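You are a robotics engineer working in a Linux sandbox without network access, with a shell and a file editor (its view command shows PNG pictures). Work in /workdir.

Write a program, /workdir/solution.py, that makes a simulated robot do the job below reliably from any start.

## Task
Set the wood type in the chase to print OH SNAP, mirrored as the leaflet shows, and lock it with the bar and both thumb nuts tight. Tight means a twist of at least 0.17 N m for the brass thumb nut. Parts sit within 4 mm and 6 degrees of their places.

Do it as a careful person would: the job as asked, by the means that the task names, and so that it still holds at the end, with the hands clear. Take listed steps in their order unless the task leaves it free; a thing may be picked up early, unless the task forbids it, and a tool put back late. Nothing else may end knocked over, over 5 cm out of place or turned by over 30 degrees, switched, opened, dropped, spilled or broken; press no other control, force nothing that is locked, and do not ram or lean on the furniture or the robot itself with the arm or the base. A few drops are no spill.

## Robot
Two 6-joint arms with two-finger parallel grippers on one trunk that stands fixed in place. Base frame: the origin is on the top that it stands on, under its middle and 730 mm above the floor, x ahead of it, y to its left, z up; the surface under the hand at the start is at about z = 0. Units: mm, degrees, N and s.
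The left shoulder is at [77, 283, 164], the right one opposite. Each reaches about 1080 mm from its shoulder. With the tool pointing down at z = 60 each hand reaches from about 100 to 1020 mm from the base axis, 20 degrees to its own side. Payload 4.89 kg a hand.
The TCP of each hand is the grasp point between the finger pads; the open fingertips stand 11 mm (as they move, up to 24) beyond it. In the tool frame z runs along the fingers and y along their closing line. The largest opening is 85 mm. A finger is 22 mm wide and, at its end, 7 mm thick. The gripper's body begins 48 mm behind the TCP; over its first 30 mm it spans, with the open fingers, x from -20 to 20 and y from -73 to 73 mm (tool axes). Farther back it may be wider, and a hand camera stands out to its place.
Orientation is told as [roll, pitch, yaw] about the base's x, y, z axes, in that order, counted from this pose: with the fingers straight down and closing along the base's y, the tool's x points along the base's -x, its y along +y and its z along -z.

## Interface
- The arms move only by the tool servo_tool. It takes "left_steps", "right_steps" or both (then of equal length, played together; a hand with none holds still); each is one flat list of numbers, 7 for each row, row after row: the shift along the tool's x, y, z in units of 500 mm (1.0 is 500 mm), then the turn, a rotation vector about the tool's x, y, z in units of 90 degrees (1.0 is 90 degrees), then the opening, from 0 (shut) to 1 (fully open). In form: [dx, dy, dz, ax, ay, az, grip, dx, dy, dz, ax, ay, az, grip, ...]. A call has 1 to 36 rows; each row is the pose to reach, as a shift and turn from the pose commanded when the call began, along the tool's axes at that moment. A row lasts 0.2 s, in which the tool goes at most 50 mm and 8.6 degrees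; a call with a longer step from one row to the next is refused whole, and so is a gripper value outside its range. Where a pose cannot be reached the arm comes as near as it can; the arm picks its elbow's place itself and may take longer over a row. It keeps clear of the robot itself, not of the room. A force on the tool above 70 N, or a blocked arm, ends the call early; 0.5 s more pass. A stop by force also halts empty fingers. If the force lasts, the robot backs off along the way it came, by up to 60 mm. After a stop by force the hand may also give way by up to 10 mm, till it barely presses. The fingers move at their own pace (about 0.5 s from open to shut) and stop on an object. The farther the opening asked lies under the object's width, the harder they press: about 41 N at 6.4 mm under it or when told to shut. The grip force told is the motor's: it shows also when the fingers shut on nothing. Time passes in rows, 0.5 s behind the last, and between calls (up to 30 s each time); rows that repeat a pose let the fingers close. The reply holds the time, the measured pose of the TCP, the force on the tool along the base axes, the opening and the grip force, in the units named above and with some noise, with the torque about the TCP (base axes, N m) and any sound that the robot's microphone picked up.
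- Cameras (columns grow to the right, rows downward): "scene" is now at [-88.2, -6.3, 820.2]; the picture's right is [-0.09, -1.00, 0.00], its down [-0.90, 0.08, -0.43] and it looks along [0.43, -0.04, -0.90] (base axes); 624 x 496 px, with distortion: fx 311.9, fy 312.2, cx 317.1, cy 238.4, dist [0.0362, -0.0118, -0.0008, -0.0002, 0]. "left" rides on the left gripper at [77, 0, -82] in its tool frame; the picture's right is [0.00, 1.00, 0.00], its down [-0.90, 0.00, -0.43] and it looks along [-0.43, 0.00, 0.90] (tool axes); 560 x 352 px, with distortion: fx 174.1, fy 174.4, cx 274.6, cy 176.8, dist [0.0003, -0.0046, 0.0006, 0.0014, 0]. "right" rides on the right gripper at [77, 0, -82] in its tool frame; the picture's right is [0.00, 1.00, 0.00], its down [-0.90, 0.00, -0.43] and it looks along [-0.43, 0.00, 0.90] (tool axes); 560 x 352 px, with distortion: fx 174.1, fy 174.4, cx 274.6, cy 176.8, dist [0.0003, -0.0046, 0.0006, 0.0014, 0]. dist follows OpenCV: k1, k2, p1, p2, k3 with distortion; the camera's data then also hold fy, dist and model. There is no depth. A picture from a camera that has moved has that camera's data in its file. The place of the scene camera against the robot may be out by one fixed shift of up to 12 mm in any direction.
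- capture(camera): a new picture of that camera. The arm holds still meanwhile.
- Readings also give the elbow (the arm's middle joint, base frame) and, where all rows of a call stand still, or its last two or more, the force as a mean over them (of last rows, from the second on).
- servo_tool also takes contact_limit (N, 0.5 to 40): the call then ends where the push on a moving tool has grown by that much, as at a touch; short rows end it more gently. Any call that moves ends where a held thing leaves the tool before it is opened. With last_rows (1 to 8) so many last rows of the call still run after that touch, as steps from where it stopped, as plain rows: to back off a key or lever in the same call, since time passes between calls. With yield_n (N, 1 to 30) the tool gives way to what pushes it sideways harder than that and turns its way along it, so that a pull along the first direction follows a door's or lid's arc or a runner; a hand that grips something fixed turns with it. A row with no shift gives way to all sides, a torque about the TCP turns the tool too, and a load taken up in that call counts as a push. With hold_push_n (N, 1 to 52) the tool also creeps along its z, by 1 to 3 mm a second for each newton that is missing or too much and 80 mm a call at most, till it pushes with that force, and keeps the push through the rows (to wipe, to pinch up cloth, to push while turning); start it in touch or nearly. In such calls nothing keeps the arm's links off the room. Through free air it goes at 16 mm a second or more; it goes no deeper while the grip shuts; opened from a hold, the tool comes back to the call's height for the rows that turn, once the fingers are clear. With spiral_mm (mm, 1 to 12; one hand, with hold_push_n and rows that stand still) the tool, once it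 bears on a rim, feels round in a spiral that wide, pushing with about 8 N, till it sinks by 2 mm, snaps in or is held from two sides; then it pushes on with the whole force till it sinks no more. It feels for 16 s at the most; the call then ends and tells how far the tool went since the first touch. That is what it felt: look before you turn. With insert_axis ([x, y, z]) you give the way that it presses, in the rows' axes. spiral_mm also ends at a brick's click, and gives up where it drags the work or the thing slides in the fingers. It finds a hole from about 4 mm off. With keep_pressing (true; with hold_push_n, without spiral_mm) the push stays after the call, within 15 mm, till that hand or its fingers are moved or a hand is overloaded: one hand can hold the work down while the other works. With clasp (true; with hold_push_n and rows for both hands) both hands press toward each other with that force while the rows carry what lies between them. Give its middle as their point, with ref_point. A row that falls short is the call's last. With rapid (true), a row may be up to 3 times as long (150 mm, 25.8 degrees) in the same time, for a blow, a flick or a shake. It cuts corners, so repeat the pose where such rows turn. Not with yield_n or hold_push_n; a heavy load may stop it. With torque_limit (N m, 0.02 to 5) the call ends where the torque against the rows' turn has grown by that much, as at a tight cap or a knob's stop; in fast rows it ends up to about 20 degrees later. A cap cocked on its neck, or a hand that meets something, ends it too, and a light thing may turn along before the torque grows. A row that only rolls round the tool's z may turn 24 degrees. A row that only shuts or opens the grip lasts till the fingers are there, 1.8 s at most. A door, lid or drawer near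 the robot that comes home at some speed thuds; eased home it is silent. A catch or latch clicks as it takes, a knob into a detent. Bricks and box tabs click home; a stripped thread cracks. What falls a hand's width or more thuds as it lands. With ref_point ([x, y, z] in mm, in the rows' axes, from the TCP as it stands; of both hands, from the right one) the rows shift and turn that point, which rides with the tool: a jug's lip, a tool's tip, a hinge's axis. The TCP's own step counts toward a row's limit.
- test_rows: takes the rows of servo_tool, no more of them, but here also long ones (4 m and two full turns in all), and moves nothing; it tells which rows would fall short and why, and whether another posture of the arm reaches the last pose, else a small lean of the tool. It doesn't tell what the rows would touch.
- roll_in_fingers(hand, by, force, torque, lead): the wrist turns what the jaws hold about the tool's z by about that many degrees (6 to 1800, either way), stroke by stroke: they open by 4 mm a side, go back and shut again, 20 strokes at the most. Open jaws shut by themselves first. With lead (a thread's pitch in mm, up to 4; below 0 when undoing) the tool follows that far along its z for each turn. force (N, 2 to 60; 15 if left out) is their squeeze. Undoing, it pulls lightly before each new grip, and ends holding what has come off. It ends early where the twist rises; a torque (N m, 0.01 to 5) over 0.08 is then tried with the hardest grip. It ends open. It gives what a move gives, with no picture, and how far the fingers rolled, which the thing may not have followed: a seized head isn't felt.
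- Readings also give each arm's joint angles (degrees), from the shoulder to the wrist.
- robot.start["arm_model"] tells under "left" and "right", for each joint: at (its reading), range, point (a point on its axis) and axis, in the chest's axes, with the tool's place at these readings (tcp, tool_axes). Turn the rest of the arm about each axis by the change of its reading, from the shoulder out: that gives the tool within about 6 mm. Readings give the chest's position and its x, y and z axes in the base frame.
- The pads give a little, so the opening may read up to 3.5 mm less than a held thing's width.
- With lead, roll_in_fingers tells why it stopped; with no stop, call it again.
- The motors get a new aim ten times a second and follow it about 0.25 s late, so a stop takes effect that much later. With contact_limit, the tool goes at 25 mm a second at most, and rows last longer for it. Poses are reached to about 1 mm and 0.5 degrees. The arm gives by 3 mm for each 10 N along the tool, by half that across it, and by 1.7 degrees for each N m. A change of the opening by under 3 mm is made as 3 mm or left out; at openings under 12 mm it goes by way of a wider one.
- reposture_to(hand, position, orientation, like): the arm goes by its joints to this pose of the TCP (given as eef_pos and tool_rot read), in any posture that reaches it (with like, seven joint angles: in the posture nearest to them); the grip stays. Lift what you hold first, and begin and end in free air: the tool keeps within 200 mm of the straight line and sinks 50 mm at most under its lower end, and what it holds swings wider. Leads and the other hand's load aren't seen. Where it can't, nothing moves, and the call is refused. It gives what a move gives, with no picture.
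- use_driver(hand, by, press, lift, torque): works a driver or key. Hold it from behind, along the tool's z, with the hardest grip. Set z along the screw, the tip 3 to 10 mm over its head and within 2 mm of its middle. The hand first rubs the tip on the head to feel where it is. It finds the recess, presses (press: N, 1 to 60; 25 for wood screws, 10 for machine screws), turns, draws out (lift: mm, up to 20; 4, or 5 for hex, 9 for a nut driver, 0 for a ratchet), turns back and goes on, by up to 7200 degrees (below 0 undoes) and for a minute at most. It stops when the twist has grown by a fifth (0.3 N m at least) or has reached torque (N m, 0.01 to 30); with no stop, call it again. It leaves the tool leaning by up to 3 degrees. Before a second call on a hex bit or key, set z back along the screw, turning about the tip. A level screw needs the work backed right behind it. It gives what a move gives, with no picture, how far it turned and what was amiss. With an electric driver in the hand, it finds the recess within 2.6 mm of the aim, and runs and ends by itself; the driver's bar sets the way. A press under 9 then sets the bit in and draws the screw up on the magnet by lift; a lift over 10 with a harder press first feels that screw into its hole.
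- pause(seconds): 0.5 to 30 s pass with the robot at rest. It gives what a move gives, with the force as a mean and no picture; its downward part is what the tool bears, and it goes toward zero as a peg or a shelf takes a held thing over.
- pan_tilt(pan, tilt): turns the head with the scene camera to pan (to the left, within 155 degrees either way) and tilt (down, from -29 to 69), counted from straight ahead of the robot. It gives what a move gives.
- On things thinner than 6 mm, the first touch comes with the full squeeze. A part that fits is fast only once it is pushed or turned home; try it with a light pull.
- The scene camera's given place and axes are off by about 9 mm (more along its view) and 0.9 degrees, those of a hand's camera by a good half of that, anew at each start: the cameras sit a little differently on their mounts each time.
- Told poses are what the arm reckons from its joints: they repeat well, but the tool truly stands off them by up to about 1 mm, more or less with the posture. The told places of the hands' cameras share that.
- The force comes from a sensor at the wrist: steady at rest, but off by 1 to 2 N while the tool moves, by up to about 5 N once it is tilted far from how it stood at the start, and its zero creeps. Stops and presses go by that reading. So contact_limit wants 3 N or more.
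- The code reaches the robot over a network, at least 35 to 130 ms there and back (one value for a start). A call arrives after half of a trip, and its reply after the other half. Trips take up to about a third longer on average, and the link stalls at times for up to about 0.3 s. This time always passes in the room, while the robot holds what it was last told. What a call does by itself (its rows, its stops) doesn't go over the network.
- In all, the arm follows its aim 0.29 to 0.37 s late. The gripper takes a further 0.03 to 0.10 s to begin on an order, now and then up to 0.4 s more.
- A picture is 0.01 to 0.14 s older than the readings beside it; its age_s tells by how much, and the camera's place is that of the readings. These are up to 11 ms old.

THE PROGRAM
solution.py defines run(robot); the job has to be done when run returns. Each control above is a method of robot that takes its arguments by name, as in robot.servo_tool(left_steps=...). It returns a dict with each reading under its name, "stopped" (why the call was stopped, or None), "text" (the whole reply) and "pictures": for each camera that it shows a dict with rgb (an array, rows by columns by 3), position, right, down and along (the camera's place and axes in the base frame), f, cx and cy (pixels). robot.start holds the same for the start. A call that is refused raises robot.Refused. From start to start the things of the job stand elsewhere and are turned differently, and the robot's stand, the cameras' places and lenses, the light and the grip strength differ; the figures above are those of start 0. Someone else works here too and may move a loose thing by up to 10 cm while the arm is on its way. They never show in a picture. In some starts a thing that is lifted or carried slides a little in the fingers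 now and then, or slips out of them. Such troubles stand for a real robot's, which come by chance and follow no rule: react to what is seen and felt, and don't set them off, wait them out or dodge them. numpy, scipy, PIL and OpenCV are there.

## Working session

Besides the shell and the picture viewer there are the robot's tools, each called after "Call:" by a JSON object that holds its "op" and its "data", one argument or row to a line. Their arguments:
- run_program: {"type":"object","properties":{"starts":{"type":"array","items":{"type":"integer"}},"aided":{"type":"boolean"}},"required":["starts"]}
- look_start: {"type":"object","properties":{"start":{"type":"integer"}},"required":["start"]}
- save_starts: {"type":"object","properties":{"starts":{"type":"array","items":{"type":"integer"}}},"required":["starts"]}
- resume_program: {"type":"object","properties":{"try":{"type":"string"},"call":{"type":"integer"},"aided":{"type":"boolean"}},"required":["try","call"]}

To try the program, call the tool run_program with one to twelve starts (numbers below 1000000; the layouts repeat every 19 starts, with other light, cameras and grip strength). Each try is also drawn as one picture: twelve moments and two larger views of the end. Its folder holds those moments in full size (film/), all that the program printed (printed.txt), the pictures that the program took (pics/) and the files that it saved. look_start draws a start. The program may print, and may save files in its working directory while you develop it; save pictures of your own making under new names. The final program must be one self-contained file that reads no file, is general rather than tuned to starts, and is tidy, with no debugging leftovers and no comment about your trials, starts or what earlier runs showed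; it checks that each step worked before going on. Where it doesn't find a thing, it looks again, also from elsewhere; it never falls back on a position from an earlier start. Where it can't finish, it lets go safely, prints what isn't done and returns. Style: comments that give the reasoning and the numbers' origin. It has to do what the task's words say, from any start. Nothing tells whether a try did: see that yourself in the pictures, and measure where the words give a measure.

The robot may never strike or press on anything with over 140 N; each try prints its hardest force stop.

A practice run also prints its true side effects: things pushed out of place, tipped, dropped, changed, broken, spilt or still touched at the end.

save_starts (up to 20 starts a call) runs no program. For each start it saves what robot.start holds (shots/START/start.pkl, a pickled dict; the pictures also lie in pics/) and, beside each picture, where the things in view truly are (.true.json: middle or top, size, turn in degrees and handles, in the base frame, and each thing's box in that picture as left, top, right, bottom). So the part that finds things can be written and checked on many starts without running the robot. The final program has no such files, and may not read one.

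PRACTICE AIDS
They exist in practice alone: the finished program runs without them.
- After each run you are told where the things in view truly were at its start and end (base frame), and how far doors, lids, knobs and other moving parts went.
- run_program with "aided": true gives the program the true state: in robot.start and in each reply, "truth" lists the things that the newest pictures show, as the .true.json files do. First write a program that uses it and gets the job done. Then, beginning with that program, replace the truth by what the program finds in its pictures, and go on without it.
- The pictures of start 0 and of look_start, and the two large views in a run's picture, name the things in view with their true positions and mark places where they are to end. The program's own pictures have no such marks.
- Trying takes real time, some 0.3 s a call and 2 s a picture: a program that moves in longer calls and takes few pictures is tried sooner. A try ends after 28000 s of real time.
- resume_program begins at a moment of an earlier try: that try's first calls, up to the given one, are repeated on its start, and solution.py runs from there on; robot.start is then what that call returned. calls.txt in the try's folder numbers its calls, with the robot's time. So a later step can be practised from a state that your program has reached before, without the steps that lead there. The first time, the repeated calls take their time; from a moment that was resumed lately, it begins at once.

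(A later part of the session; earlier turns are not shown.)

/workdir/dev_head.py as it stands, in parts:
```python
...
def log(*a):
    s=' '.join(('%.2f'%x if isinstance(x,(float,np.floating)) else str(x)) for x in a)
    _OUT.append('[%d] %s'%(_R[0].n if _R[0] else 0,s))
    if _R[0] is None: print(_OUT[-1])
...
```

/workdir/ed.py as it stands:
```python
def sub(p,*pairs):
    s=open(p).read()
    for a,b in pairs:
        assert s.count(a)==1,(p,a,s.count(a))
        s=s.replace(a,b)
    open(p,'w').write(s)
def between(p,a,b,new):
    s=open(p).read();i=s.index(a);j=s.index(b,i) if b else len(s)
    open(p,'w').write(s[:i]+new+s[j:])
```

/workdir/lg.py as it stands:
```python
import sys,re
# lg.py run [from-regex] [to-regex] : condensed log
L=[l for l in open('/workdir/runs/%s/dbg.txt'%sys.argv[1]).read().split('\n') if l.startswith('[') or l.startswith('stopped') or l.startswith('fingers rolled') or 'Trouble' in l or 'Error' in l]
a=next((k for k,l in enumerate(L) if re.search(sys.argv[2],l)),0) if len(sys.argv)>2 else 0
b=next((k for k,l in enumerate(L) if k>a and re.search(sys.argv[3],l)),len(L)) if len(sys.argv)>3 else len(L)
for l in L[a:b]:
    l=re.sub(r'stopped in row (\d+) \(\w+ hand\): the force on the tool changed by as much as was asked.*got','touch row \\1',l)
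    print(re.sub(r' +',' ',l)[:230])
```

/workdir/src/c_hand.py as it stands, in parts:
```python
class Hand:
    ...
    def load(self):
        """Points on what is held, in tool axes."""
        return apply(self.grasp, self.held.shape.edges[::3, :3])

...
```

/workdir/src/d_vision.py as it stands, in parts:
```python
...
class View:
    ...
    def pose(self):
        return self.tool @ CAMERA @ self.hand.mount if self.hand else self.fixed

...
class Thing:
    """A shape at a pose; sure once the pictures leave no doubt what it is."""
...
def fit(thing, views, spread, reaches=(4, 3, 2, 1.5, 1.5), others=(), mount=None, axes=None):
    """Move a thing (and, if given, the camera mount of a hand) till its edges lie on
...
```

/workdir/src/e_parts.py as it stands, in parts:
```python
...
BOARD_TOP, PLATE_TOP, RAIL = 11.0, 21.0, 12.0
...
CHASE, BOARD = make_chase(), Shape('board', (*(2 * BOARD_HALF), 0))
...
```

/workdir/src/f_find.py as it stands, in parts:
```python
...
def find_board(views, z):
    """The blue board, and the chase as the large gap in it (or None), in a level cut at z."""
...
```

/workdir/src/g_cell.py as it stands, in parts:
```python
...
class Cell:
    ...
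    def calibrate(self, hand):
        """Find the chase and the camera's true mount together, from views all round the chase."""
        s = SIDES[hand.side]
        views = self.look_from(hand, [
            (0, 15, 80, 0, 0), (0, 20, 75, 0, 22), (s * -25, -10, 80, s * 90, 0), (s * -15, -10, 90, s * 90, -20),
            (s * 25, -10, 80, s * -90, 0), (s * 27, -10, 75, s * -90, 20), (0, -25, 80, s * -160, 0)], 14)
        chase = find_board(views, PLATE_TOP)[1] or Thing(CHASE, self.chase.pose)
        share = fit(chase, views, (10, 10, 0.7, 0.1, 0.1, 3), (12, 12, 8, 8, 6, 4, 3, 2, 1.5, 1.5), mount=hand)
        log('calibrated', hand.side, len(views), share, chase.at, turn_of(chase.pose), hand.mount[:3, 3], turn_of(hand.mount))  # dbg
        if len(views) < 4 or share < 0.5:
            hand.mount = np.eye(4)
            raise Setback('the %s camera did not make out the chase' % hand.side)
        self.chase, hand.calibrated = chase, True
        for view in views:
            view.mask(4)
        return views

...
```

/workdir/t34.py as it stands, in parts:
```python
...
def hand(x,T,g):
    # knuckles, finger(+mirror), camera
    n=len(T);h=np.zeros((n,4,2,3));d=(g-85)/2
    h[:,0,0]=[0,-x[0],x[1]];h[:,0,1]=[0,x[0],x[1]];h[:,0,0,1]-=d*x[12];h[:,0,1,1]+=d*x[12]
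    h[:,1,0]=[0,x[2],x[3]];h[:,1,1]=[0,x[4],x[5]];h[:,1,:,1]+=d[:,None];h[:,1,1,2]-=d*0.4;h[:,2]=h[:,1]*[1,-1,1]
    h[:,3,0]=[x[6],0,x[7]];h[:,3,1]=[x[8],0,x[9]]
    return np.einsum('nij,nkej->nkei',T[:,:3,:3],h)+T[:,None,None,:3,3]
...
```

```bash
cd /workdir && python - <<'E'
from ed import *
sub('src/g_cell.py',("""        chase = find_board(views, PLATE_TOP)[1] or Thing(CHASE, self.chase.pose)
        share = fit(chase, views, (10, 10, 0.7, 0.1, 0.1, 3), (12, 12, 8, 8, 6, 4, 3, 2, 1.5, 1.5), mount=hand)
""","""        fits = []
        for ahead in (0, -12, 12, -24, 24):                # a fit draws in from about 15 mm
            hand.mount = pose(ahead * Z)
            chase = find_board(views, PLATE_TOP)[1] or Thing(CHASE, self.chase.pose)
            share = fit(chase, views, (10, 10, 0.7, 0.1, 0.1, 3), (12, 12, 8, 8, 6, 4, 3, 2, 1.5, 1.5), mount=hand)
            fits.append((share, chase, hand.mount))
        share, chase, hand.mount = max(fits, key=lambda result: result[0])
"""),("share < 0.5:\n            hand.mount","share < 0.45:\n            hand.mount"))
E
python lg.py 020_start1910 | awk '/== step N/{f=1} f' | grep -v "survey \|no way\|board \[" | cut -c1-200 | head -150
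```

```text
[263] == step N cpu 68
[263] aside N left [0. 0. 0.] lean 30.46 grip [1. 0. 0.] [ 0. 0.71 -0.71] [ 0. -14.52 14.52] opening 44.00
[268] test left hand would fall short: row 3, 4, 5 (row 3: the arm would meet the robot's body; short by 7.0 mm and 0.0 degrees; no clear posture reaches the last pose from here; it does with the tool
[268] aside N left [0. 0. 0.] lean 30.46 grip [-1. -0. -0.] [ 0. 0.71 -0.71] [ 0. -14.52 14.52] opening 44.00
[272] test left hand would fall short: row 3, 4, 5 (row 3: the arm would meet the robot's body; short by 6.0 mm and 0.0 degrees; no clear posture reaches the last pose from here; it does with the tool
[272] aside N right [0. 0. 0.] lean 30.46 grip [-1. -0. -0.] [ 0. 0.71 -0.71] [ 0. -14.52 14.52] opening 44.00
[280] test right hand would fall short: row 3, 4, 5 (row 3: the arm would meet the robot's body; short by 3.0 mm and 0.0 degrees; no clear posture reaches the last pose from here)
[280] aside N right [0. 0. 0.] lean 30.46 grip [1. 0. 0.] [ 0. 0.71 -0.71] [ 0. -14.52 14.52] opening 44.00
[285] test right hand would fall short: row 3, 4, 5 (row 3: the arm would meet the robot's body; short by 4.0 mm and 0.0 degrees; no clear posture reaches the last pose from here)
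[285] aside N left [-90. -0. -0.] lean 43.70 grip [1. 0. 0.] [ 0. 0.87 -0.5 ] [ 0. -17.78 10.27] opening 44.00
[293] test left hand would fall short: row 4, 5 (ro (row 4: the arm would meet the robot's body; short by 6.0 mm and 0.0 degrees; no clear posture reaches the last pose from here; it does with the too
[293] aside N left [-90. -0. -0.] lean 43.70 grip [-1. -0. -0.] [ 0. 0.87 -0.5 ] [ 0. -17.78 10.27] opening 44.00
[298] test left hand would fall short: row 4, 5 (ro (row 4: the arm would meet the robot's body; short by 7.0 mm and 0.0 degrees; no clear posture reaches the last pose from here; it does with the too
[298] aside N right [-90. -0. -0.] lean 43.70 grip [-1. -0. -0.] [ 0. 0.87 -0.5 ] [ 0. -17.78 10.27] opening 44.00
[303] test right hand would fall short: row 4, 5 (r (row 4: the arm would meet the robot's body; short by 6.0 mm and 0.0 degrees; no clear posture reaches the last pose from here)
[303] aside N right [-90. -0. -0.] lean 43.70 grip [1. 0. 0.] [ 0. 0.87 -0.5 ] [ 0. -17.78 10.27] opening 44.00
[308] test right hand would fall short: row 4, 5 (r (row 4: the arm would meet the robot's body; short by 6.0 mm and 0.0 degrees; no clear posture reaches the last pose from here)
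[315] hover left N [190. 473. 19.] tilt 24 sure 0 score 100 lead 0 share 0.67 match 0.80 
[320] dragged N [10.35 38.64 0. ] [10.26 38.6 -0.07] [ 0.2 -0.4 0.3]
[323] == step N cpu 70
[332] inspect 2 None
[395] aside N left [0. 0. 0.] lean 28.70 grip [1. 0. 0.] [ 0. 0.71 -0.71] [ 0. -14.52 14.52] opening 44.00
[401] test left hand would fall short: row 3, 4, 5 (row 3: the arm would meet the robot's body; short by 6.0 mm and 0.0 degrees; no clear posture reaches the last pose from here; it does with the tool
[401] aside N left [0. 0. 0.] lean 28.70 grip [-1. -0. -0.] [ 0. 0.71 -0.71] [ 0. -14.52 14.52] opening 44.00
[406] test left hand would fall short: row 3, 4, 5 (row 3: the arm would meet the robot's body; short by 6.0 mm and 0.0 degrees; no clear posture reaches the last pose from here; it does with the tool
[406] aside N right [0. 0. 0.] lean 28.70 grip [-1. -0. -0.] [ 0. 0.71 -0.71] [ 0. -14.52 14.52] opening 44.00
[411] test right hand would fall short: row 3, 4, 5 (row 3: the arm would meet the robot's body; short by 4.0 mm and 0.0 degrees; no clear posture reaches the last pose from here)
[411] aside N right [0. 0. 0.] lean 28.70 grip [1. 0. 0.] [ 0. 0.71 -0.71] [ 0. -14.52 14.52] opening 44.00
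[415] test right hand would fall short: row 3, 4, 5 (row 3: the arm would meet the robot's body; short by 4.0 mm and 0.0 degrees; no clear posture reaches the last pose from here)
[415] aside N left [-90. -0. -0.] lean 56.13 grip [1. 0. 0.] [ 0. 0.97 -0.26] [ 0. -23.22 6.22] opening 44.00
[420] test left hand would fall short: row 5 (row 5 (row 5: the arm would meet the robot's body; short by 7.0 mm and 0.0 degrees; no clear posture reaches the last pose from here; it does with the too
[420] aside N left [-90. -0. -0.] lean 42.05 grip [1. 0. 0.] [ 0. 0.87 -0.5 ] [ 0. -17.78 10.27] opening 44.00
[423] test left hand would fall short: row 4, 5 (ro (row 4: the arm would meet the robot's body; short by 7.0 mm and 0.0 degrees; no clear posture reaches the last pose from here; it does with the too
[423] aside N left [-90. -0. -0.] lean 42.05 grip [-1. -0. -0.] [ 0. 0.87 -0.5 ] [ 0. -17.78 10.27] opening 44.00
[427] test left hand would fall short: row 4, 5 (ro (row 4: the arm would meet the robot's body; short by 7.0 mm and 0.0 degrees; no clear posture reaches the last pose from here; it does with the too
[427] aside N right [-90. -0. -0.] lean 56.13 grip [1. 0. 0.] [ 0. 0.97 -0.26] [ 0. -23.22 6.22] opening 44.00
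[432] test right hand would fall short: row 5 (row (row 5: the arm would meet the robot's body; short by 6.0 mm and 0.0 degrees; no clear posture reaches the last pose from here; it does with the tool
[439] hover left N [191. 473. 19.] tilt 24 sure 0 score 105 lead 0 share 0.61 match 0.88 
[444] dragged N [10.35 38.64 0. ] [10.19 38.48 -0.23] [-0.7 0. 1.1]
[447] == step N cpu 116
[456] inspect 2 None
[519] aside N left [0. 0. 0.] lean 30.04 grip [1. 0. 0.] [ 0. 0.71 -0.71] [ 0. -14.52 14.52] opening 44.00
[525] test left hand would fall short: row 3, 4, 5 (row 3: the arm would meet the robot's body; short by 3.0 mm and 0.0 degrees; no clear posture reaches the last pose from here; it does with the tool
[525] aside N left [0. 0. 0.] lean 30.04 grip [-1. -0. -0.] [ 0. 0.71 -0.71] [ 0. -14.52 14.52] opening 44.00
[529] test left hand would fall short: row 3, 4, 5 (row 3: the arm would meet the robot's body; short by 3.0 mm and 0.0 degrees; no clear posture reaches the last pose from here; it does with the tool
[529] aside N right [0. 0. 0.] lean 30.04 grip [-1. -0. -0.] [ 0. 0.71 -0.71] [ 0. -14.52 14.52] opening 44.00
[538] test right hand would fall short: row 4, 5 (r (row 4: the arm would meet the robot's body; short by 11.0 mm and 0.0 degrees; no clear posture reaches the last pose from here)
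[538] aside N right [0. 0. 0.] lean 30.04 grip [1. 0. 0.] [ 0. 0.71 -0.71] [ 0. -14.52 14.52] opening 44.00
[543] test right hand would fall short: row 4, 5 (r (row 4: the arm would meet the robot's body; short by 11.0 mm and 0.0 degrees; no clear posture reaches the last pose from here)
[543] aside N left [-90. -0. -0.] lean 43.35 grip [1. 0. 0.] [ 0. 0.87 -0.5 ] [ 0. -17.78 10.27] opening 44.00
[551] test left hand would fall short: row 4, 5 (ro (row 4: the arm would meet the robot's body; short by 4.0 mm and 0.0 degrees; no clear posture reaches the last pose from here; it does with the too
[551] aside N left [-90. -0. -0.] lean 43.35 grip [-1. -0. -0.] [ 0. 0.87 -0.5 ] [ 0. -17.78 10.27] opening 44.00
[556] test left hand would fall short: row 4, 5 (ro (row 4: the arm would meet the robot's body; short by 4.0 mm and 0.0 degrees; no clear posture reaches the last pose from here; it does with the too
[556] aside N right [-90. -0. -0.] lean 43.35 grip [-1. -0. -0.] [ 0. 0.87 -0.5 ] [ 0. -17.78 10.27] opening 44.00
[565] test right hand would fall short: row 4, 5 (r (row 4: the arm would meet the robot's body; short by 4.0 mm and 0.0 degrees; no clear posture reaches the last pose from here)
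[565] aside N right [-90. -0. -0.] lean 43.35 grip [1. 0. 0.] [ 0. 0.87 -0.5 ] [ 0. -17.78 10.27] opening 44.00
[573] test right hand would fall short: row 5 (row (row 5: the arm would meet the robot's body; short by 10.0 mm and 0.0 degrees; no clear posture reaches the last pose from here; it does with the too
[583] test left hand would fall short: row 1 (row 1 (row 1: the arm would meet the robot's body; short by 26.0 mm and 0.0 degrees; another posture of the arm reaches the last pose)
[597] hover left N [190. 473. 19.] tilt 24 sure 0 score 105 lead 0 share 0.62 match 0.93 
[602] dragged N [10.35 38.64 0. ] [10.34 38.58 -0.07] [-0.3 -0.8 -0.5]
[605] == step N cpu 171
[615] inspect 2 None
[678] aside N left [0. 0. 0.] lean 29.36 grip [-1. -0. -0.] [ 0. -0.71 -0.71] [ 0. 14.52 14.52] opening 44.00
[684] test left hand would fall short: row 3, 4, 5 (row 3: the arm would meet the robot's body; short by 4.0 mm and 0.0 degrees; no clear posture reaches the last pose from here; it does with the tool
[684] aside N left [0. 0. 0.] lean 29.36 grip [1. 0. 0.] [ 0. -0.71 -0.71] [ 0. 14.52 14.52] opening 44.00
[688] test left hand would fall short: row 3, 4, 5 (row 3: the arm would meet the robot's body; short by 4.0 mm and 0.0 degrees; no clear posture reaches the last pose from here; it does with the tool
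[688] aside N left [90. 0. 0.] lean 56.75 grip [-1. -0. -0.] [ 0. -0.97 -0.26] [ 0. 23.22 6.22] opening 44.00
[692] test left hand would fall short: row 5 (row 5 (row 5: the arm would meet the robot's body; short by 6.0 mm and 0.0 degrees; no clear posture reaches the last pose from here; it does with the too
[692] aside N right [0. 0. 0.] lean 29.36 grip [1. 0. 0.] [ 0. -0.71 -0.71] [ 0. 14.52 14.52] opening 44.00
[700] test right hand would fall short: row 3, 4, 5 (row 3: the arm would meet the robot's body; short by 4.0 mm and 0.0 degrees; no clear posture reaches the last pose from here)
[700] aside N right [0. 0. 0.] lean 29.36 grip [-1. -0. -0.] [ 0. -0.71 -0.71] [ 0. 14.52 14.52] opening 44.00
[705] test right hand would fall short: row 3, 4, 5 (row 3: the arm would meet the robot's body; short by 3.0 mm and 0.0 degrees; no clear posture reaches the last pose from here)
[705] aside N right [90. 0. 0.] lean 56.75 grip [-1. -0. -0.] [ 0. -0.97 -0.26] [ 0. 23.22 6.22] opening 44.00
[708] test right hand would fall short: row 5 (row (row 5: the arm would meet the robot's body; short by 5.0 mm and 0.0 degrees; no clear posture reaches the last pose from here; it does with the tool
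[708] aside N left [90. 0. 0.] lean 42.69 grip [-1. -0. -0.] [ 0. -0.87 -0.5 ] [ 0. 17.78 10.27] opening 44.00
[716] test left hand would fall short: row 4, 5 (ro (row 4: the arm would meet the robot's body; short by 6.0 mm and 0.0 degrees; no clear posture reaches the last pose from here; it does with the too
[716] aside N left [90. 0. 0.] lean 42.69 grip [1. 0. 0.] [ 0. -0.87 -0.5 ] [ 0. 17.78 10.27] opening 44.00
[720] test left hand would fall short: row 4, 5 (ro (row 4: the arm would meet the robot's body; short by 6.0 mm and 0.0 degrees; no clear posture reaches the last pose from here; it does with the too
[724] hover left N [191. 473. 18.] tilt 24 sure 0 score 117 lead 0 share 0.50 match 0.93 
[729] dragged N [10.35 38.64 0. ] [10.36 38.58 -0.15] [0.1 1.5 0.9]
[732] == step N cpu 215
[742] inspect 2 None
[748] inspect 2 ! [346. 236. 23.] tilt 0 sure 1 score 107 lead 10 share 0.70 match 0.84 
[810] aside N left [0. 0. 0.] lean 30.54 grip [-1. -0. -0.] [ 0. -0.71 -0.71] [ 0. 14.52 14.52] opening 44.00
[816] test left hand would fall short: row 4, 5 (ro (row 4: the arm would meet the robot's body; short by 11.0 mm and 0.0 degrees; no clear posture reaches the last pose from here; it does with the to
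[816] aside N left [0. 0. 0.] lean 30.54 grip [1. 0. 0.] [ 0. -0.71 -0.71] [ 0. 14.52 14.52] opening 44.00
[820] test left hand would fall short: row 3, 4, 5 (row 3: the arm would meet the robot's body; short by 3.0 mm and 0.0 degrees; no clear posture reaches the last pose from here; it does with the tool
[820] aside N right [0. 0. 0.] lean 30.54 grip [1. 0. 0.] [ 0. -0.71 -0.71] [ 0. 14.52 14.52] opening 44.00
[829] test right hand would fall short: row 4, 5 (r (row 4: the arm would meet the robot's body; short by 7.0 mm and 0.0 degrees; no clear posture reaches the last pose from here)
[829] aside N right [0. 0. 0.] lean 30.54 grip [-1. -0. -0.] [ 0. -0.71 -0.71] [ 0. 14.52 14.52] opening 44.00
[834] test right hand would fall short: row 4, 5 (r (row 4: the arm would meet the robot's body; short by 9.0 mm and 0.0 degrees; no clear posture reaches the last pose from here)
[834] aside N right [90. 0. 0.] lean 43.89 grip [1. 0. 0.] [ 0. -0.87 -0.5 ] [ 0. 17.78 10.27] opening 44.00
[841] test right hand would fall short: row 4, 5 (r (row 4: the arm would meet the robot's body; short by 4.0 mm and 0.0 degrees; no clear posture reaches the last pose from here)
[841] aside N right [90. 0. 0.] lean 43.89 grip [-1. -0. -0.] [ 0. -0.87 -0.5 ] [ 0. 17.78 10.27] opening 44.00
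[848] test right hand would fall short: row 4, 5 (r (row 4: the arm would meet the robot's body; short by 4.0 mm and 0.0 degrees; no clear posture reaches the last pose from here)
[848] aside N left [90. 0. 0.] lean 43.89 grip [-1. -0. -0.] [ 0. -0.87 -0.5 ] [ 0. 17.78 10.27] opening 44.00
[856] test left hand would fall short: row 4, 5 (ro (row 4: the arm would meet the robot's body; short by 4.0 mm and 0.0 degrees; no clear posture reaches the last pose from here; it does with the too
[856] aside N left [90. 0. 0.] lean 43.89 grip [1. 0. 0.] [ 0. -0.87 -0.5 ] [ 0. 17.78 10.27] opening 44.00
[861] test left hand would fall short: row 4, 5 (ro (row 4: the arm would meet the robot's body; short by 5.0 mm and 0.0 degrees; no clear posture reaches the last pose from here; it does with the too
[865] hover left N [190. 474. 18.] tilt 23 sure 0 score 124 lead 0 share 0.69 match 0.92 
[870] dragged N [10.35 38.64 0. ] [10.31 38.68 -0.2 ] [-0.9 2.1 0.9]
[873] == step N cpu 267
[883] inspect 2 None
[946] aside N left [0. 0. 0.] lean 29.95 grip [-1. -0. -0.] [ 0. -0.71 -0.71] [ 0. 14.52 14.52] opening 44.00
[952] test left hand would fall short: row 4, 5 (ro (row 4: the arm would meet the robot's body; short by 8.0 mm and 0.0 degrees; no clear posture reaches the last pose from here; it does with the too
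[952] aside N left [0. 0. 0.] lean 29.95 grip [1. 0. 0.] [ 0. -0.71 -0.71] [ 0. 14.52 14.52] opening 44.00
[956] test left hand would fall short: row 4, 5 (ro (row 4: the arm would meet the robot's body; short by 10.0 mm and 0.0 degrees; no clear posture reaches the last pose from here; it does with the to
[956] aside N right [0. 0. 0.] lean 29.95 grip [1. 0. 0.] [ 0. -0.71 -0.71] [ 0. 14.52 14.52] opening 44.00
[964] test right hand would fall short: row 4, 5 (r (row 4: the arm would meet the robot's body; short by 6.0 mm and 0.0 degrees; no clear posture reaches the last pose from here)
[964] aside N right [0. 0. 0.] lean 29.95 grip [-1. -0. -0.] [ 0. -0.71 -0.71] [ 0. 14.52 14.52] opening 44.00
[969] test right hand would fall short: row 4, 5 (r (row 4: the arm would meet the robot's body; short by 7.0 mm and 0.0 degrees; no clear posture reaches the last pose from here)
[969] aside N right [90. 0. 0.] lean 43.43 grip [1. 0. 0.] [ 0. -0.87 -0.5 ] [ 0. 20.81 12.02] opening 44.00
[975] test right hand would fall short: row 5 (row (row 5: the arm would meet the robot's body; short by 6.0 mm and 0.0 degrees; no clear posture reaches the last pose from here; it does with the tool
[975] aside N right [90. 0. 0.] lean 43.43 grip [-1. -0. -0.] [ 0. -0.87 -0.5 ] [ 0. 20.81 12.02] opening 44.00
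[980] test right hand would fall short: row 5 (row (row 5: the arm would meet the robot's body; short by 6.0 mm and 0.0 degrees; no clear posture reaches the last pose from here; it does with the tool
[980] aside N left [90. 0. 0.] lean 43.43 grip [-1. -0. -0.] [ 0. -0.87 -0.5 ] [ 0. 20.81 12.02] opening 44.00
[985] test left hand would fall short: row 5 (row 5 (row 5: the arm would meet the robot's body; short by 6.0 mm and 0.0 degrees; no clear posture reaches the last pose from here; it does with the too
[985] aside N left [90. 0. 0.] lean 43.43 grip [1. 0. 0.] [ 0. -0.87 -0.5 ] [ 0. 20.81 12.02] opening 44.00
[990] test left hand would fall short: row 5 (row 5 (row 5: the arm would meet the robot's body; short by 7.0 mm and 0.0 degrees; no clear posture reaches the last pose from here; it does with the too
[994] hover left N [191. 476. 17.] tilt 23 sure 0 score 90 lead 0 share 0.51 match 0.95 
[999] dragged N [10.35 38.64 0. ] [10.19 38.5 -0.15] [-0.8 1.2 0.9]
[1002] == step N cpu 317
[1011] inspect 2 None
[1074] aside N left [0. 0. 0.] lean 30.09 grip [1. 0. 0.] [ 0. 0.71 -0.71] [ 0. -14.52 14.52] opening 44.00
[1080] test left hand would fall short: row 4, 5 (ro (row 4: the arm would meet the robot's body; short by 8.0 mm and 0.0 degrees; no clear posture reaches the last pose from here; it does with the to
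[1080] aside N left [0. 0. 0.] lean 30.09 grip [-1. -0. -0.] [ 0. 0.71 -0.71] [ 0. -14.52 14.52] opening 44.00
[1084] test left hand would fall short: row 4, 5 (ro (row 4: the arm would meet the robot's body; short by 8.0 mm and 0.0 degrees; no clear posture reaches the last pose from here; it does with the to
[1084] aside N right [0. 0. 0.] lean 30.09 grip [-1. -0. -0.] [ 0. 0.71 -0.71] [ 0. -14.52 14.52] opening 44.00
[1093] test right hand would fall short: row 4, 5 (r (row 4: the arm would meet the robot's body; short by 6.0 mm and 0.0 degrees; no clear posture reaches the last pose from here)
[1093] aside N right [0. 0. 0.] lean 30.09 grip [1. 0. 0.] [ 0. 0.71 -0.71] [ 0. -14.52 14.52] opening 44.00
[1098] test right hand would fall short: row 4, 5 (r (row 4: the arm would meet the robot's body; short by 7.0 mm and 0.0 degrees; no clear posture reaches the last pose from here)
[1098] aside N right [-90. -0. -0.] lean 43.66 grip [-1. -0. -0.] [ 0. 0.87 -0.5 ] [ 0. -17.78 10.27] opening 44.00
[1105] test right hand would fall short: row 5 (row (row 5: the arm would meet the robot's body; short by 9.0 mm and 0.0 degrees; no clear posture reaches the last pose from here; it does with the too
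[1105] aside N right [-90. -0. -0.] lean 43.66 grip [1. 0. 0.] [ 0. 0.87 -0.5 ] [ 0. -17.78 10.27] opening 44.00
[1112] test right hand would fall short: row 5 (row (row 5: the arm would meet the robot's body; short by 9.0 mm and 0.0 degrees; no clear posture reaches the last pose from here; it does with the too
[1112] aside N left [-90. -0. -0.] lean 43.66 grip [1. 0. 0.] [ 0. 0.87 -0.5 ] [ 0. -17.78 10.27] opening 44.00
[1120] test left hand would fall short: row 5 (row 5 (row 5: the arm would meet the robot's body; short by 11.0 mm and 0.0 degrees; no clear posture reaches the last pose from here; it does with the t
[1120] aside N left [-90. -0. -0.] lean 43.66 grip [-1. -0. -0.] [ 0. 0.87 -0.5 ] [ 0. -17.78 10.27] opening 44.00
[1125] test left hand would fall short: row 5 (row 5 (row 5: the arm would meet the robot's body; short by 11.0 mm and 0.0 degrees; no clear posture reaches the last pose from here; it does with the t
[1130] hover left N [192. 475. 18.] tilt 23 sure 0 score 96 lead 0 share 0.70 match 0.90 
[1135] dragged N [10.35 38.64 0. ] [10.46 38.53 -0.19] [-0.1 0.7 0.5]
[1138] == step N cpu 365
[1139] test left hand would fall short: row 30, 31, (row 30: the arm would meet the robot's body; short by 1.0 mm and 9.0 degrees; another posture of the arm reaches the last pose)
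[1140] test left hand would fall short: row 31, 32, (row 31: the arm would meet the robot's body; short by 2.0 mm and 17.0 degrees; another posture of the arm reaches the last pose)
[1141] test left hand would fall short: row 29, 30, (row 29: the arm would meet the robot's body; short by 0.0 mm and 6.0 degrees; another posture of the arm reaches the last pose)
[1142] test left hand would fall short: row 29, 30, (row 29: the arm would meet the robot's body; short by 0.0 mm and 6.0 degrees; another posture of the arm reaches the last pose)
[1143] test left hand would fall short: row 30, 31, (row 30: the arm would meet the robot's body; short by 1.0 mm and 5.0 degrees; another posture of the arm reaches the last pose)
[1154] inspect 2 None
[1217] aside N left [0. 0. 0.] lean 30.47 grip [-1. -0. -0.] [ 0. -0.71 -0.71] [ 0. 14.52 14.52] opening 44.00
[1223] test left hand would fall short: row 4, 5 (ro (row 4: the arm would meet the robot's body; short by 11.0 mm and 0.0 degrees; no clear posture reaches the last pose from here; it does with the t
```

```bash
cd /workdir && python lg.py 014_start10 | awk '/== step N/{f=1} f' | cut -c1-220 | head -40; python lg.py 020_start1910 | grep "survey" | head -16 | cut -c1-150
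```

```text
[332] == step N cpu 111
[332] aside N left [0. 0. 0.] lean 29.48 grip [-1. -0. -0.] [ 0. -0.71 -0.71] [ 0. 14.52 14.52] opening 44.00
[339] hover left N [190. 472. 18.] tilt 23 sure 1 score 146 lead 0 share 0.80 match 0.96 | N d [-0.5 1. 0.2] tilt 22
[342] gripped 26.00 26.00 [0.3 0.2 1.2]
[344] in hand N share [0.79 0.79] shift [ 0.25 0.1 -0.5 ] turn [0. 0.42 0.01] grip [ 0.1 14.61 14.26]
[349] put aside [0. 0. 0.] [403.9 344.9 37.1] [ 1.2 -0.5 1.4]
[352] == step N cpu 111
[359] inspect 2 N [404. 330. 23.] tilt 0 sure 1 score 133 lead 48 share 0.86 match 0.88 | N d [-0.1 0.4 0.3] tilt 0
[364] hover left N [404. 330. 23.] tilt 0 sure 1 score 121 lead 0 share 0.89 match 0.73 | N d [-0.1 0.4 0.3] tilt 0
[367] gripped 34.00 34.00 [ 0. -0.1 0.7]
[371] in hand N share [0.81 0.79] shift [-0.33 -0. -0.32] turn [-0. -0.23 0.01] grip [-1.31 -0.01 24.94]
[373] in hand N share [0.87 0.83] shift [ 0.03 -0.01 -0.06] turn [ 0.01 -0.1 -0. ] grip [-1.38 -0.02 24.88]
[373] chase 0.80 [-0.03 -0.73 -0.06] -0.10
[375] down N (0, 0) met False height 1.24 low 1.20 [ 0.4 -0.2 0.4] spare [-2.4 -1.2 0. ] home [-0.4 0.3 0. ]
[381] chase 0.79 [-0.13 -0.03 -0.08] 0.04
[381] CHECK N 0.82 61.49 [-0.02 0.25 -0.08] [ 0.08 -0.12 -0.22] 0.84
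[381] == step A cpu 112
[386] hover left A [325. 431. 23.] tilt 0 sure 1 score 137 lead 0 share 0.86 match 0.85 | A d [-0.3 -0.2 0.4] tilt 0
[389] gripped 34.00 34.00 [1. 0.1 0.6]
[393] in hand A share [0.78 0.84] shift [ 0.34 0.02 -0.66] turn [ 0.01 -0.41 0. ] grip [-1.93 0.03 24.57]
[395] in hand A share [0.85 0.85] shift [ 0.17 0.02 -0.22] turn [ 0.02 -0.29 -0.01] grip [-2.21 0.05 24.34]
[395] chase 0.86 [ 0.18 0.08 -0.02] -0.03
[397] down A (0, 0) met False height 1.05 low 1.20 [ 0. -0.3 0.3] spare [-1.82 -1.2 0. ] home [0. 0.3 0. ]
[403] chase 0.76 [0.06 0.18 0.01] -0.04
[403] CHECK A 0.84 116.76 [-0.34 0.1 -0.02] [ 0.08 -0.4 0.16] 0.94
[403] == step P cpu 112
[410] hover right P [ 208. -164. 23.] tilt 0 sure 1 score 146 lead 0 share 0.84 match 0.88 | P d [-0.3 0. 0.2] tilt 0
[413] gripped 34.00 34.00 [-0.9 -0.4 2.7]
[417] in hand P share [0.74 0.7 ] shift [-0.03 -0.07 -0.04] turn [ 0.01 1.18 -0.01] grip [-1.14 -0.07 25.87]
[419] in hand P share [0.72 0.72] shift [ 0.12 -0.07 -0.11] turn [ 0.01 0.01 -0.01] grip [-1.25 -0.13 25.77]
[419] chase 0.82 [-0.15 0.17 -0.11] 0.17
[421] down P (0, 0) met False height 1.14 low 1.20 [-0.2 0.2 -0.2] spare [-2.14 -1.2 0. ] home [-0.14 0.3 0. ]
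[427] chase 0.78 [-0.25 0.17 -0.04] 0.02
[427] CHECK P 0.88 104.48 [0.2 0.36 0.36] [0.08 0.1 0.66] 0.92
[427] == step ! cpu 113
[434] hover left ! [346. 236. 22.] tilt 0 sure 1 score 130 lead 0 share 0.84 match 0.85 | ! d [-0.5 -0. 0.9] tilt 0
[437] gripped 34.00 34.00 [0.5 0.2 1.6]
[441] in hand ! share [0.69 0.69] shift [-0.26 0.01 -0.55] turn [ 0. 0.98 -0. ] grip [-4.6 0.01 25.39]
[443] in hand ! share [0.75 0.75] shift [ 0.21 0.04 -0.11] turn [ 0.01 0.19 -0.01] grip [-4.73 0.06 25.3 ]
[443] chase 0.82 [ 0.66 -0.12 0.02] 0.06
[115] survey space [392. 367. 17.] tilt 0 sure 0 score 177 lead 91 share 0.67 match 1.00 
[115] survey bar [ 118. -166. 12.] tilt 44 sure 0 score 172 lead 0 share 0.41 match 1.00 
[115] survey snowf [162. 62. 22.] tilt 0 sure 1 score 100 lead 31 share 0.48 match 0.89 
[115] survey ginge [195. 8. 23.] tilt 0 sure 1 score 146 lead 46 share 0.58 match 0.88 
[115] survey S [334. -93. 23.] tilt 0 sure 1 score 118 lead 39 share 0.59 match 0.83 
[115] survey P [ 208. -164. 23.] tilt 0 sure 1 score 122 lead 32 share 0.77 match 0.88 
[115] survey O [323. 367. 23.] tilt 0 sure 1 score 148 lead 54 share 0.65 match 0.91 
[115] survey H [ 418. -224. 23.] tilt 0 sure 1 score 97 lead 26 share 0.70 match 0.80 
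[115] survey E [ 295. -179. 23.] tilt 0 sure 1 score 123 lead 23 share 0.71 match 0.89 
[115] survey T [210. 315. 23.] tilt 0 sure 1 score 121 lead 35 share 0.66 match 0.92 
[115] survey N [189. 472. 19.] tilt 24 sure 1 score 105 lead 13 share 0.60 match 0.92 
[115] survey A [325. 432. 22.] tilt 0 sure 1 score 135 lead 42 share 0.68 match 0.89 
[115] survey nut [ 286. -319. 16.] tilt 1 sure 1 score 56 lead 27 share 0.77 match 1.00 
[115] survey ! [346. 238. 22.] tilt 0 sure 1 score 88 lead 9 share 0.70 match 0.76 
[115] survey nut [249. -74. 16.] tilt 0 sure 1 score 65 lead 39 share 0.67 match 1.00 
[395] survey bar [ 118. -166. 12.] tilt 44 sure 0 score 173 lead 5 share 0.41 match 1.00 Traceback (most recent call last):
  File "/workdir/lg.py", line 8, in <module>
    print(re.sub(r' +',' ',l)[:230])
    ~~~~~^^^^^^^^^^^^^^^^^^^^^^^^^^^
BrokenPipeError: [Errno 32] Broken pipe
```

```bash
cd /workdir && python - <<'E'
import pickle
L=pickle.load(open('runs/020_start1910/log.pkl','rb'))
L=[l for l in L if l[0]!='tag']
for k in (268,280,293):
    n,kw,r=L[k];print(k,n,[round(x,3) for x in list(kw.values())[0][-7:]],r['text'][:700]);print()
E
python lg.py 020_start1910 | awk '/== step N/{f=1} f' | grep -v "survey \|no way\|board \[\|test \|aside N" | cut -c1-200 | sed -n 24,75p; grep -n "can_play" v/sol_01*.py | head -20
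```

```text
268 test_rows [-0.0, 0.001, 0.084, -0.001, -0.001, -0.0, 1.0] left hand would fall short: row 3, 4, 5 (row 3: the arm would meet the robot's body; short by 7.0 mm and 0.0 degrees; no clear posture reaches the last pose from here; it does with the tool turned by [-14.0, 23.0, 13.0] degrees about the base axes)

280 test_rows [0.0, 0.0, 0.084, 0.0, -0.0, 0.0, 1.0] right hand would fall short: row 3, 4, 5 (row 3: the arm would meet the robot's body; short by 3.0 mm and 0.0 degrees; no clear posture reaches the last pose from here)

293 test_rows [-0.0, 0.0, 0.084, -0.001, -0.001, 0.0, 1.0] left hand would fall short: row 4, 5 (row 4: the arm would meet the robot's body; short by 6.0 mm and 0.0 degrees; no clear posture reaches the last pose from here; it does with the tool turned by [-10.0, 21.0, 19.0] degrees about the base axes)

[999] dragged N [10.35 38.64 0. ] [10.19 38.5 -0.15] [-0.8 1.2 0.9]
[1002] == step N cpu 317
[1011] inspect 2 None
[1130] hover left N [192. 475. 18.] tilt 23 sure 0 score 96 lead 0 share 0.70 match 0.90 
[1135] dragged N [10.35 38.64 0. ] [10.46 38.53 -0.19] [-0.1 0.7 0.5]
[1138] == step N cpu 365
[1154] inspect 2 None
[1259] hover left N [191. 476. 17.] tilt 22 sure 0 score 99 lead 0 share 0.55 match 0.94 
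[1264] dragged N [10.35 38.64 0. ] [10.16 38.58 -0.17] [ 0.1 0.6 -0.4]
[1267] == step N cpu 409
[1277] inspect 2 None
[1283] inspect 2 ! [346. 236. 22.] tilt 0 sure 1 score 111 lead 11 share 0.74 match 0.83 
[1398] hover left N [191. 476. 18.] tilt 23 sure 0 score 123 lead 0 share 0.64 match 0.94 
[1403] dragged N [10.35 38.64 0. ] [10.19 38.58 -0.22] [-1.2 0.1 0.4]
[1406] == step N cpu 460
[1416] inspect 2 None
[1528] hover left N [192. 477. 18.] tilt 22 sure 0 score 92 lead 0 share 0.70 match 0.92 
[1533] dragged N [10.35 38.64 0. ] [10.16 38.57 -0.21] [-0.7 0.9 -0.2]
[1538] == step N cpu 508
[1549] inspect 2 None
[1667] hover left N [192. 477. 17.] tilt 22 sure 0 score 95 lead 0 share 0.61 match 0.86 
[1672] dragged N [10.35 38.64 0. ] [10.36 38.5 -0.18] [0.4 1.7 0.1]
[1675] == step N cpu 553
[1686] inspect 2 None
[1798] hover left N [191. 477. 17.] tilt 21 sure 0 score 106 lead 0 share 0.63 match 0.94 
[1803] dragged N [10.35 38.64 0. ] [10.21 38.55 -0.07] [-0.1 -1.3 -0.6]
[1806] == step N cpu 597
[1815] inspect 2 None
[1886] hover left N [192. 477. 18.] tilt 21 sure 1 score 125 lead 0 share 0.67 match 0.91 
[1889] gripped 26.00 26.00 [0. 2.3 0.9]
[1891] in hand N share [0.69 0.69] shift [-0.25 0.25 -0.46] turn [0.02 0.64 0.02] grip [ -0.26 -14.58 13.98]
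[1896] put aside [0. 0. 0.] [411.3 342.3 37.3] [-0.3 -0.1 0.4]
[1899] == step N cpu 641
[1906] inspect 2 N [404. 329. 23.] tilt 0 sure 1 score 148 lead 47 share 0.77 match 0.89 
[1911] hover left N [404. 329. 23.] tilt 0 sure 1 score 88 lead 0 share 0.74 match 0.75 
[1914] gripped 34.00 34.00 [-0.8 0.2 0.6]
[1918] in hand N share [0.79 0.79] shift [ 0.04 0.26 -0.19] turn [ 0.01 0.07 -0. ] grip [-1.58 -0.26 24.43]
[1920] in hand N share [0.8 0.8] shift [ 0.41 0.17 -0.56] turn [ 0. -0.02 0. ] grip [-1.17 -0.43 23.87]
[1920] chase 0.71 [-0.29 1.13 -0.14] 0.30
[1922] down N (0, 0) met False height 1.10 low 1.20 [ 0. 0.1 -0.1] spare [-2.22 -1.2 0. ] home [-0.22 0.3 0. ]
[1928] chase 0.76 [ 0.04 0.22 -0.03] -0.01
[1928] CHECK N 0.89 124.93 [-0.1 -0.21 0.42] [ 0.04 -0.36 -0.05] 0.95
[1928] == step A cpu 642
[1933] hover left A [325. 431. 23.] tilt 0 sure 1 score 130 lead 0 share 0.76 match 0.82 
[1936] gripped 34.00 34.00 [-0.2 1.7 0. ]
[1940] in hand A share [0.66 0.66] shift [ 0.22 0.06 -0.05] turn [ 0.01 -1. -0. ] grip [-2.01 0.07 25.21]
[1942] in hand A share [0.8 0.8] shift [ 0.02 0.12 -0.31] turn [0.02 1.03 0. ] grip [-1.58 0.2 24.93]
[1942] chase 0.82 [ 0.01 -0.19 -0.06] -0.12
[1944] down A (0, 0) met False height 1.25 low 1.20 [-1.3 0.5 0.1] spare [-1.9 -1.2 0. ] home [0. 0.3 0. ]
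[1950] chase 0.81 [0.08 0.1 0.14] -0.05
[1950] CHECK A 0.83 106.19 [-0.12 -0.31 0.03] [ 0.13 -0.17 0.26] 0.93
[1950] == step P cpu 642
v/sol_014.py:270:    def can_play(self, poses):
v/sol_014.py:1112:                if hand.can_play(poses):
v/sol_014.py:1560:                and hand.can_play(blend(hand.side, hand.aim, [T @ grip], 10))):
v/sol_017.py:277:    def can_play(self, poses):
v/sol_017.py:1123:                if hand.can_play(poses):
v/sol_017.py:1574:                and hand.can_play(blend(hand.side, hand.aim, [T @ grip], 10))):
v/sol_018.py:286:    def can_play(self, poses):
v/sol_018.py:1136:                if hand.can_play(poses):
v/sol_018.py:1609:                and hand.can_play(blend(hand.side, hand.aim, [T @ grip], 10))):
```

```bash
cd /workdir && python - <<'E'
import pickle,numpy as np
def show(run,a,b):
    L=pickle.load(open(f'runs/{run}/log.pkl','rb'))
    L=[l for l in L if l[0]!='tag']
    for k in range(a,b):
        n,kw,r=L[k]
        rows=[v for kk,v in kw.items() if 'steps' in kk]
        print(k,n,list(kw)[:1],np.round(rows[0][-7:],3).tolist() if rows else '',r.get('left_eef_pos'),r.get('left_tool_rot'),r.get('left_finger_gap'),r['text'][:60] if n=='test_rows' else '')
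show('014_start10',332,343);print();show('020_start1910',263,273);print();show('020_start1910',1880,1890)
E
sed -n 1552,1570p v/sol_014.py
```

```text
332 capture ['camera']  None None None 
333 test_rows ['right_steps'] [-1.18, 0.274, -0.548, -0.002, 0.005, -0.557, 1.0] None None None every row is in reach
334 servo_tool ['right_steps'] [-1.18, 0.274, -0.548, -0.002, 0.005, -0.557, 1.0] [437.2, 561.1, 381.1] [0.0, -0.4, 39.9] 52.0 
335 test_rows ['left_steps'] [0.469, 0.126, 0.615, -0.113, 0.35, 1.03, 0.612] None None None every row is in reach
336 servo_tool ['left_steps'] [0.469, 0.126, 0.615, -0.113, 0.35, 1.03, 0.612] [217.8, 460.1, 71.8] [-15.2, 25.5, -58.6] 52.0 
337 test_rows ['left_steps'] [0.0, -0.001, 0.084, 0.001, -0.0, -0.0, 0.612] None None None every row is in reach
338 servo_tool ['left_steps'] [0.0, 0.0, 0.0, 0.0, 0.0, 0.0, 0.518] [218.0, 460.1, 71.8] [-15.2, 25.5, -58.5] 44.0 
339 capture ['camera']  None None None 
340 servo_tool ['left_steps'] [-0.002, 0.0, 0.038, 0.006, -0.002, -0.006, 0.518] [210.2, 463.3, 54.7] [-15.2, 25.5, -57.6] 44.0 
341 servo_tool ['left_steps'] [0.0, -0.0, 0.044, 0.001, -0.0, 0.001, 0.518] [200.3, 467.9, 35.9] [-15.2, 25.5, -57.6] 44.0 
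342 servo_tool ['left_steps'] [0.0, 0.0, 0.0, 0.0, 0.0, 0.0, 0.188] [200.4, 467.9, 35.8] [-15.8, 25.7, -57.9] 26.0 

263 capture ['camera']  None None None 
264 test_rows ['right_steps'] [-1.172, 0.273, -0.56, -0.001, -0.0, -0.556, 1.0] None None None every row is in reach
265 servo_tool ['right_steps'] [-1.172, 0.273, -0.56, -0.001, -0.0, -0.556, 1.0] [437.9, 560.7, 380.9] [0.1, 0.2, 40.0] 85.2 
266 test_rows ['left_steps'] [0.465, 0.126, 0.616, -0.096, 0.367, 1.035, 1.0] None None None every row is in reach
267 servo_tool ['left_steps'] [0.465, 0.126, 0.616, -0.096, 0.367, 1.035, 1.0] [217.4, 459.2, 73.7] [-18.3, 25.2, -59.9] 85.2 
268 test_rows ['left_steps'] [-0.0, 0.001, 0.084, -0.001, -0.001, -0.0, 1.0] None None None left hand would fall short: row 3, 4, 5 (row 3: the arm woul
269 test_rows ['left_steps'] [-0.0, 0.001, 0.0, 0.001, -0.001, -2.0, 1.0] None None None every row is in reach
270 servo_tool ['left_steps'] [-0.0, 0.001, 0.0, 0.001, -0.001, -1.84, 1.0] [218.0, 459.3, 72.8] [23.4, -20.0, 106.0] 85.2 
271 servo_tool ['left_steps'] [-0.0, -0.0, 0.0, -0.0, -0.0, -0.159, 1.0] [218.2, 460.1, 73.9] [18.3, -25.1, 120.2] 85.2 
272 test_rows ['left_steps'] [0.0, -0.0, 0.085, 0.001, 0.0, -0.0, 1.0] None None None left hand would fall short: row 3, 4, 5 (row 3: the arm woul

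1880 servo_tool ['right_steps'] [0.876, 0.641, -0.37, -0.001, 0.001, 1.868, 1.0] [437.7, 561.9, 380.0] [0.0, 0.2, 39.9] 0.0 
1881 servo_tool ['right_steps'] [-0.094, -0.106, -0.048, 0.0, 0.0, 0.244, 1.0] [437.8, 561.8, 379.9] [0.0, 0.2, 39.9] 0.0 
1882 test_rows ['left_steps'] [0.458, 0.128, 0.619, -0.123, 0.37, 0.993, 0.0] None None None every row is in reach
1883 servo_tool ['left_steps'] [0.458, 0.128, 0.619, -0.123, 0.37, 0.993, 0.0] [220.7, 463.3, 70.8] [-15.6, 27.4, -55.6] 0.0 
1884 test_rows ['left_steps'] [0.0, -0.0, 0.084, 0.0, 0.001, 0.001, 0.0] None None None every row is in reach
1885 servo_tool ['left_steps'] [0.0, 0.0, 0.0, 0.0, 0.0, 0.0, 0.518] [220.7, 463.3, 70.7] [-16.0, 27.6, -55.8] 43.6 
1886 capture ['camera']  None None None 
1887 servo_tool ['left_steps'] [-0.001, 0.001, 0.039, -0.0, 0.001, 0.0, 0.518] [212.0, 467.9, 53.8] [-16.0, 27.6, -55.8] 43.6 
1888 servo_tool ['left_steps'] [-0.0, -0.0, 0.044, -0.0, 0.0, 0.0, 0.518] [202.5, 472.3, 34.5] [-16.0, 27.6, -55.8] 43.6 
1889 servo_tool ['left_steps'] [0.0, 0.0, 0.0, 0.0, 0.0, 0.0, 0.188] [202.5, 472.2, 34.5] [-16.0, 27.6, -56.3] 26.0 
                    hand.move(shifted(hand.aim, 20 * Z), step=5)
                    return self.draw_back(hand)
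        raise Setback('no grip on the %s was found' % thing.name)

    def pick(self, hand, thing, T, grip, opening):
        """Take a last look from just above, and grip.  False if the hand cannot get there."""
        self.tried.append((hand, T @ grip))
        if not (self.go(hand, T @ grip @ pose(-HOVER * Z), [T @ grip])
                and hand.can_play(blend(hand.side, hand.aim, [T @ grip], 10))):
            return False
        hand.grip(opening)
        views = [self.look(hand)]
        thing.pose = T
        nudge(thing, views, grid(range(-8, 9, 2), range(-8, 9, 2), [0]), np.outer((-6, -3, 0, 3, 6), Z))
        share = fit(thing, views, (3, 3, 0.5, 0.7, 0.7, 3), (3, 2, 1.5, 1.5), self.boxes(but=thing)[3:])
        thing.score = edge_score(thing, views)  # dbg
        thing.share, thing.match, thing.lead = share, letter_match(thing, views), 0  # dbg
        report('hover ' + hand.side, thing)  # dbg
        was_read = thing.sure
```

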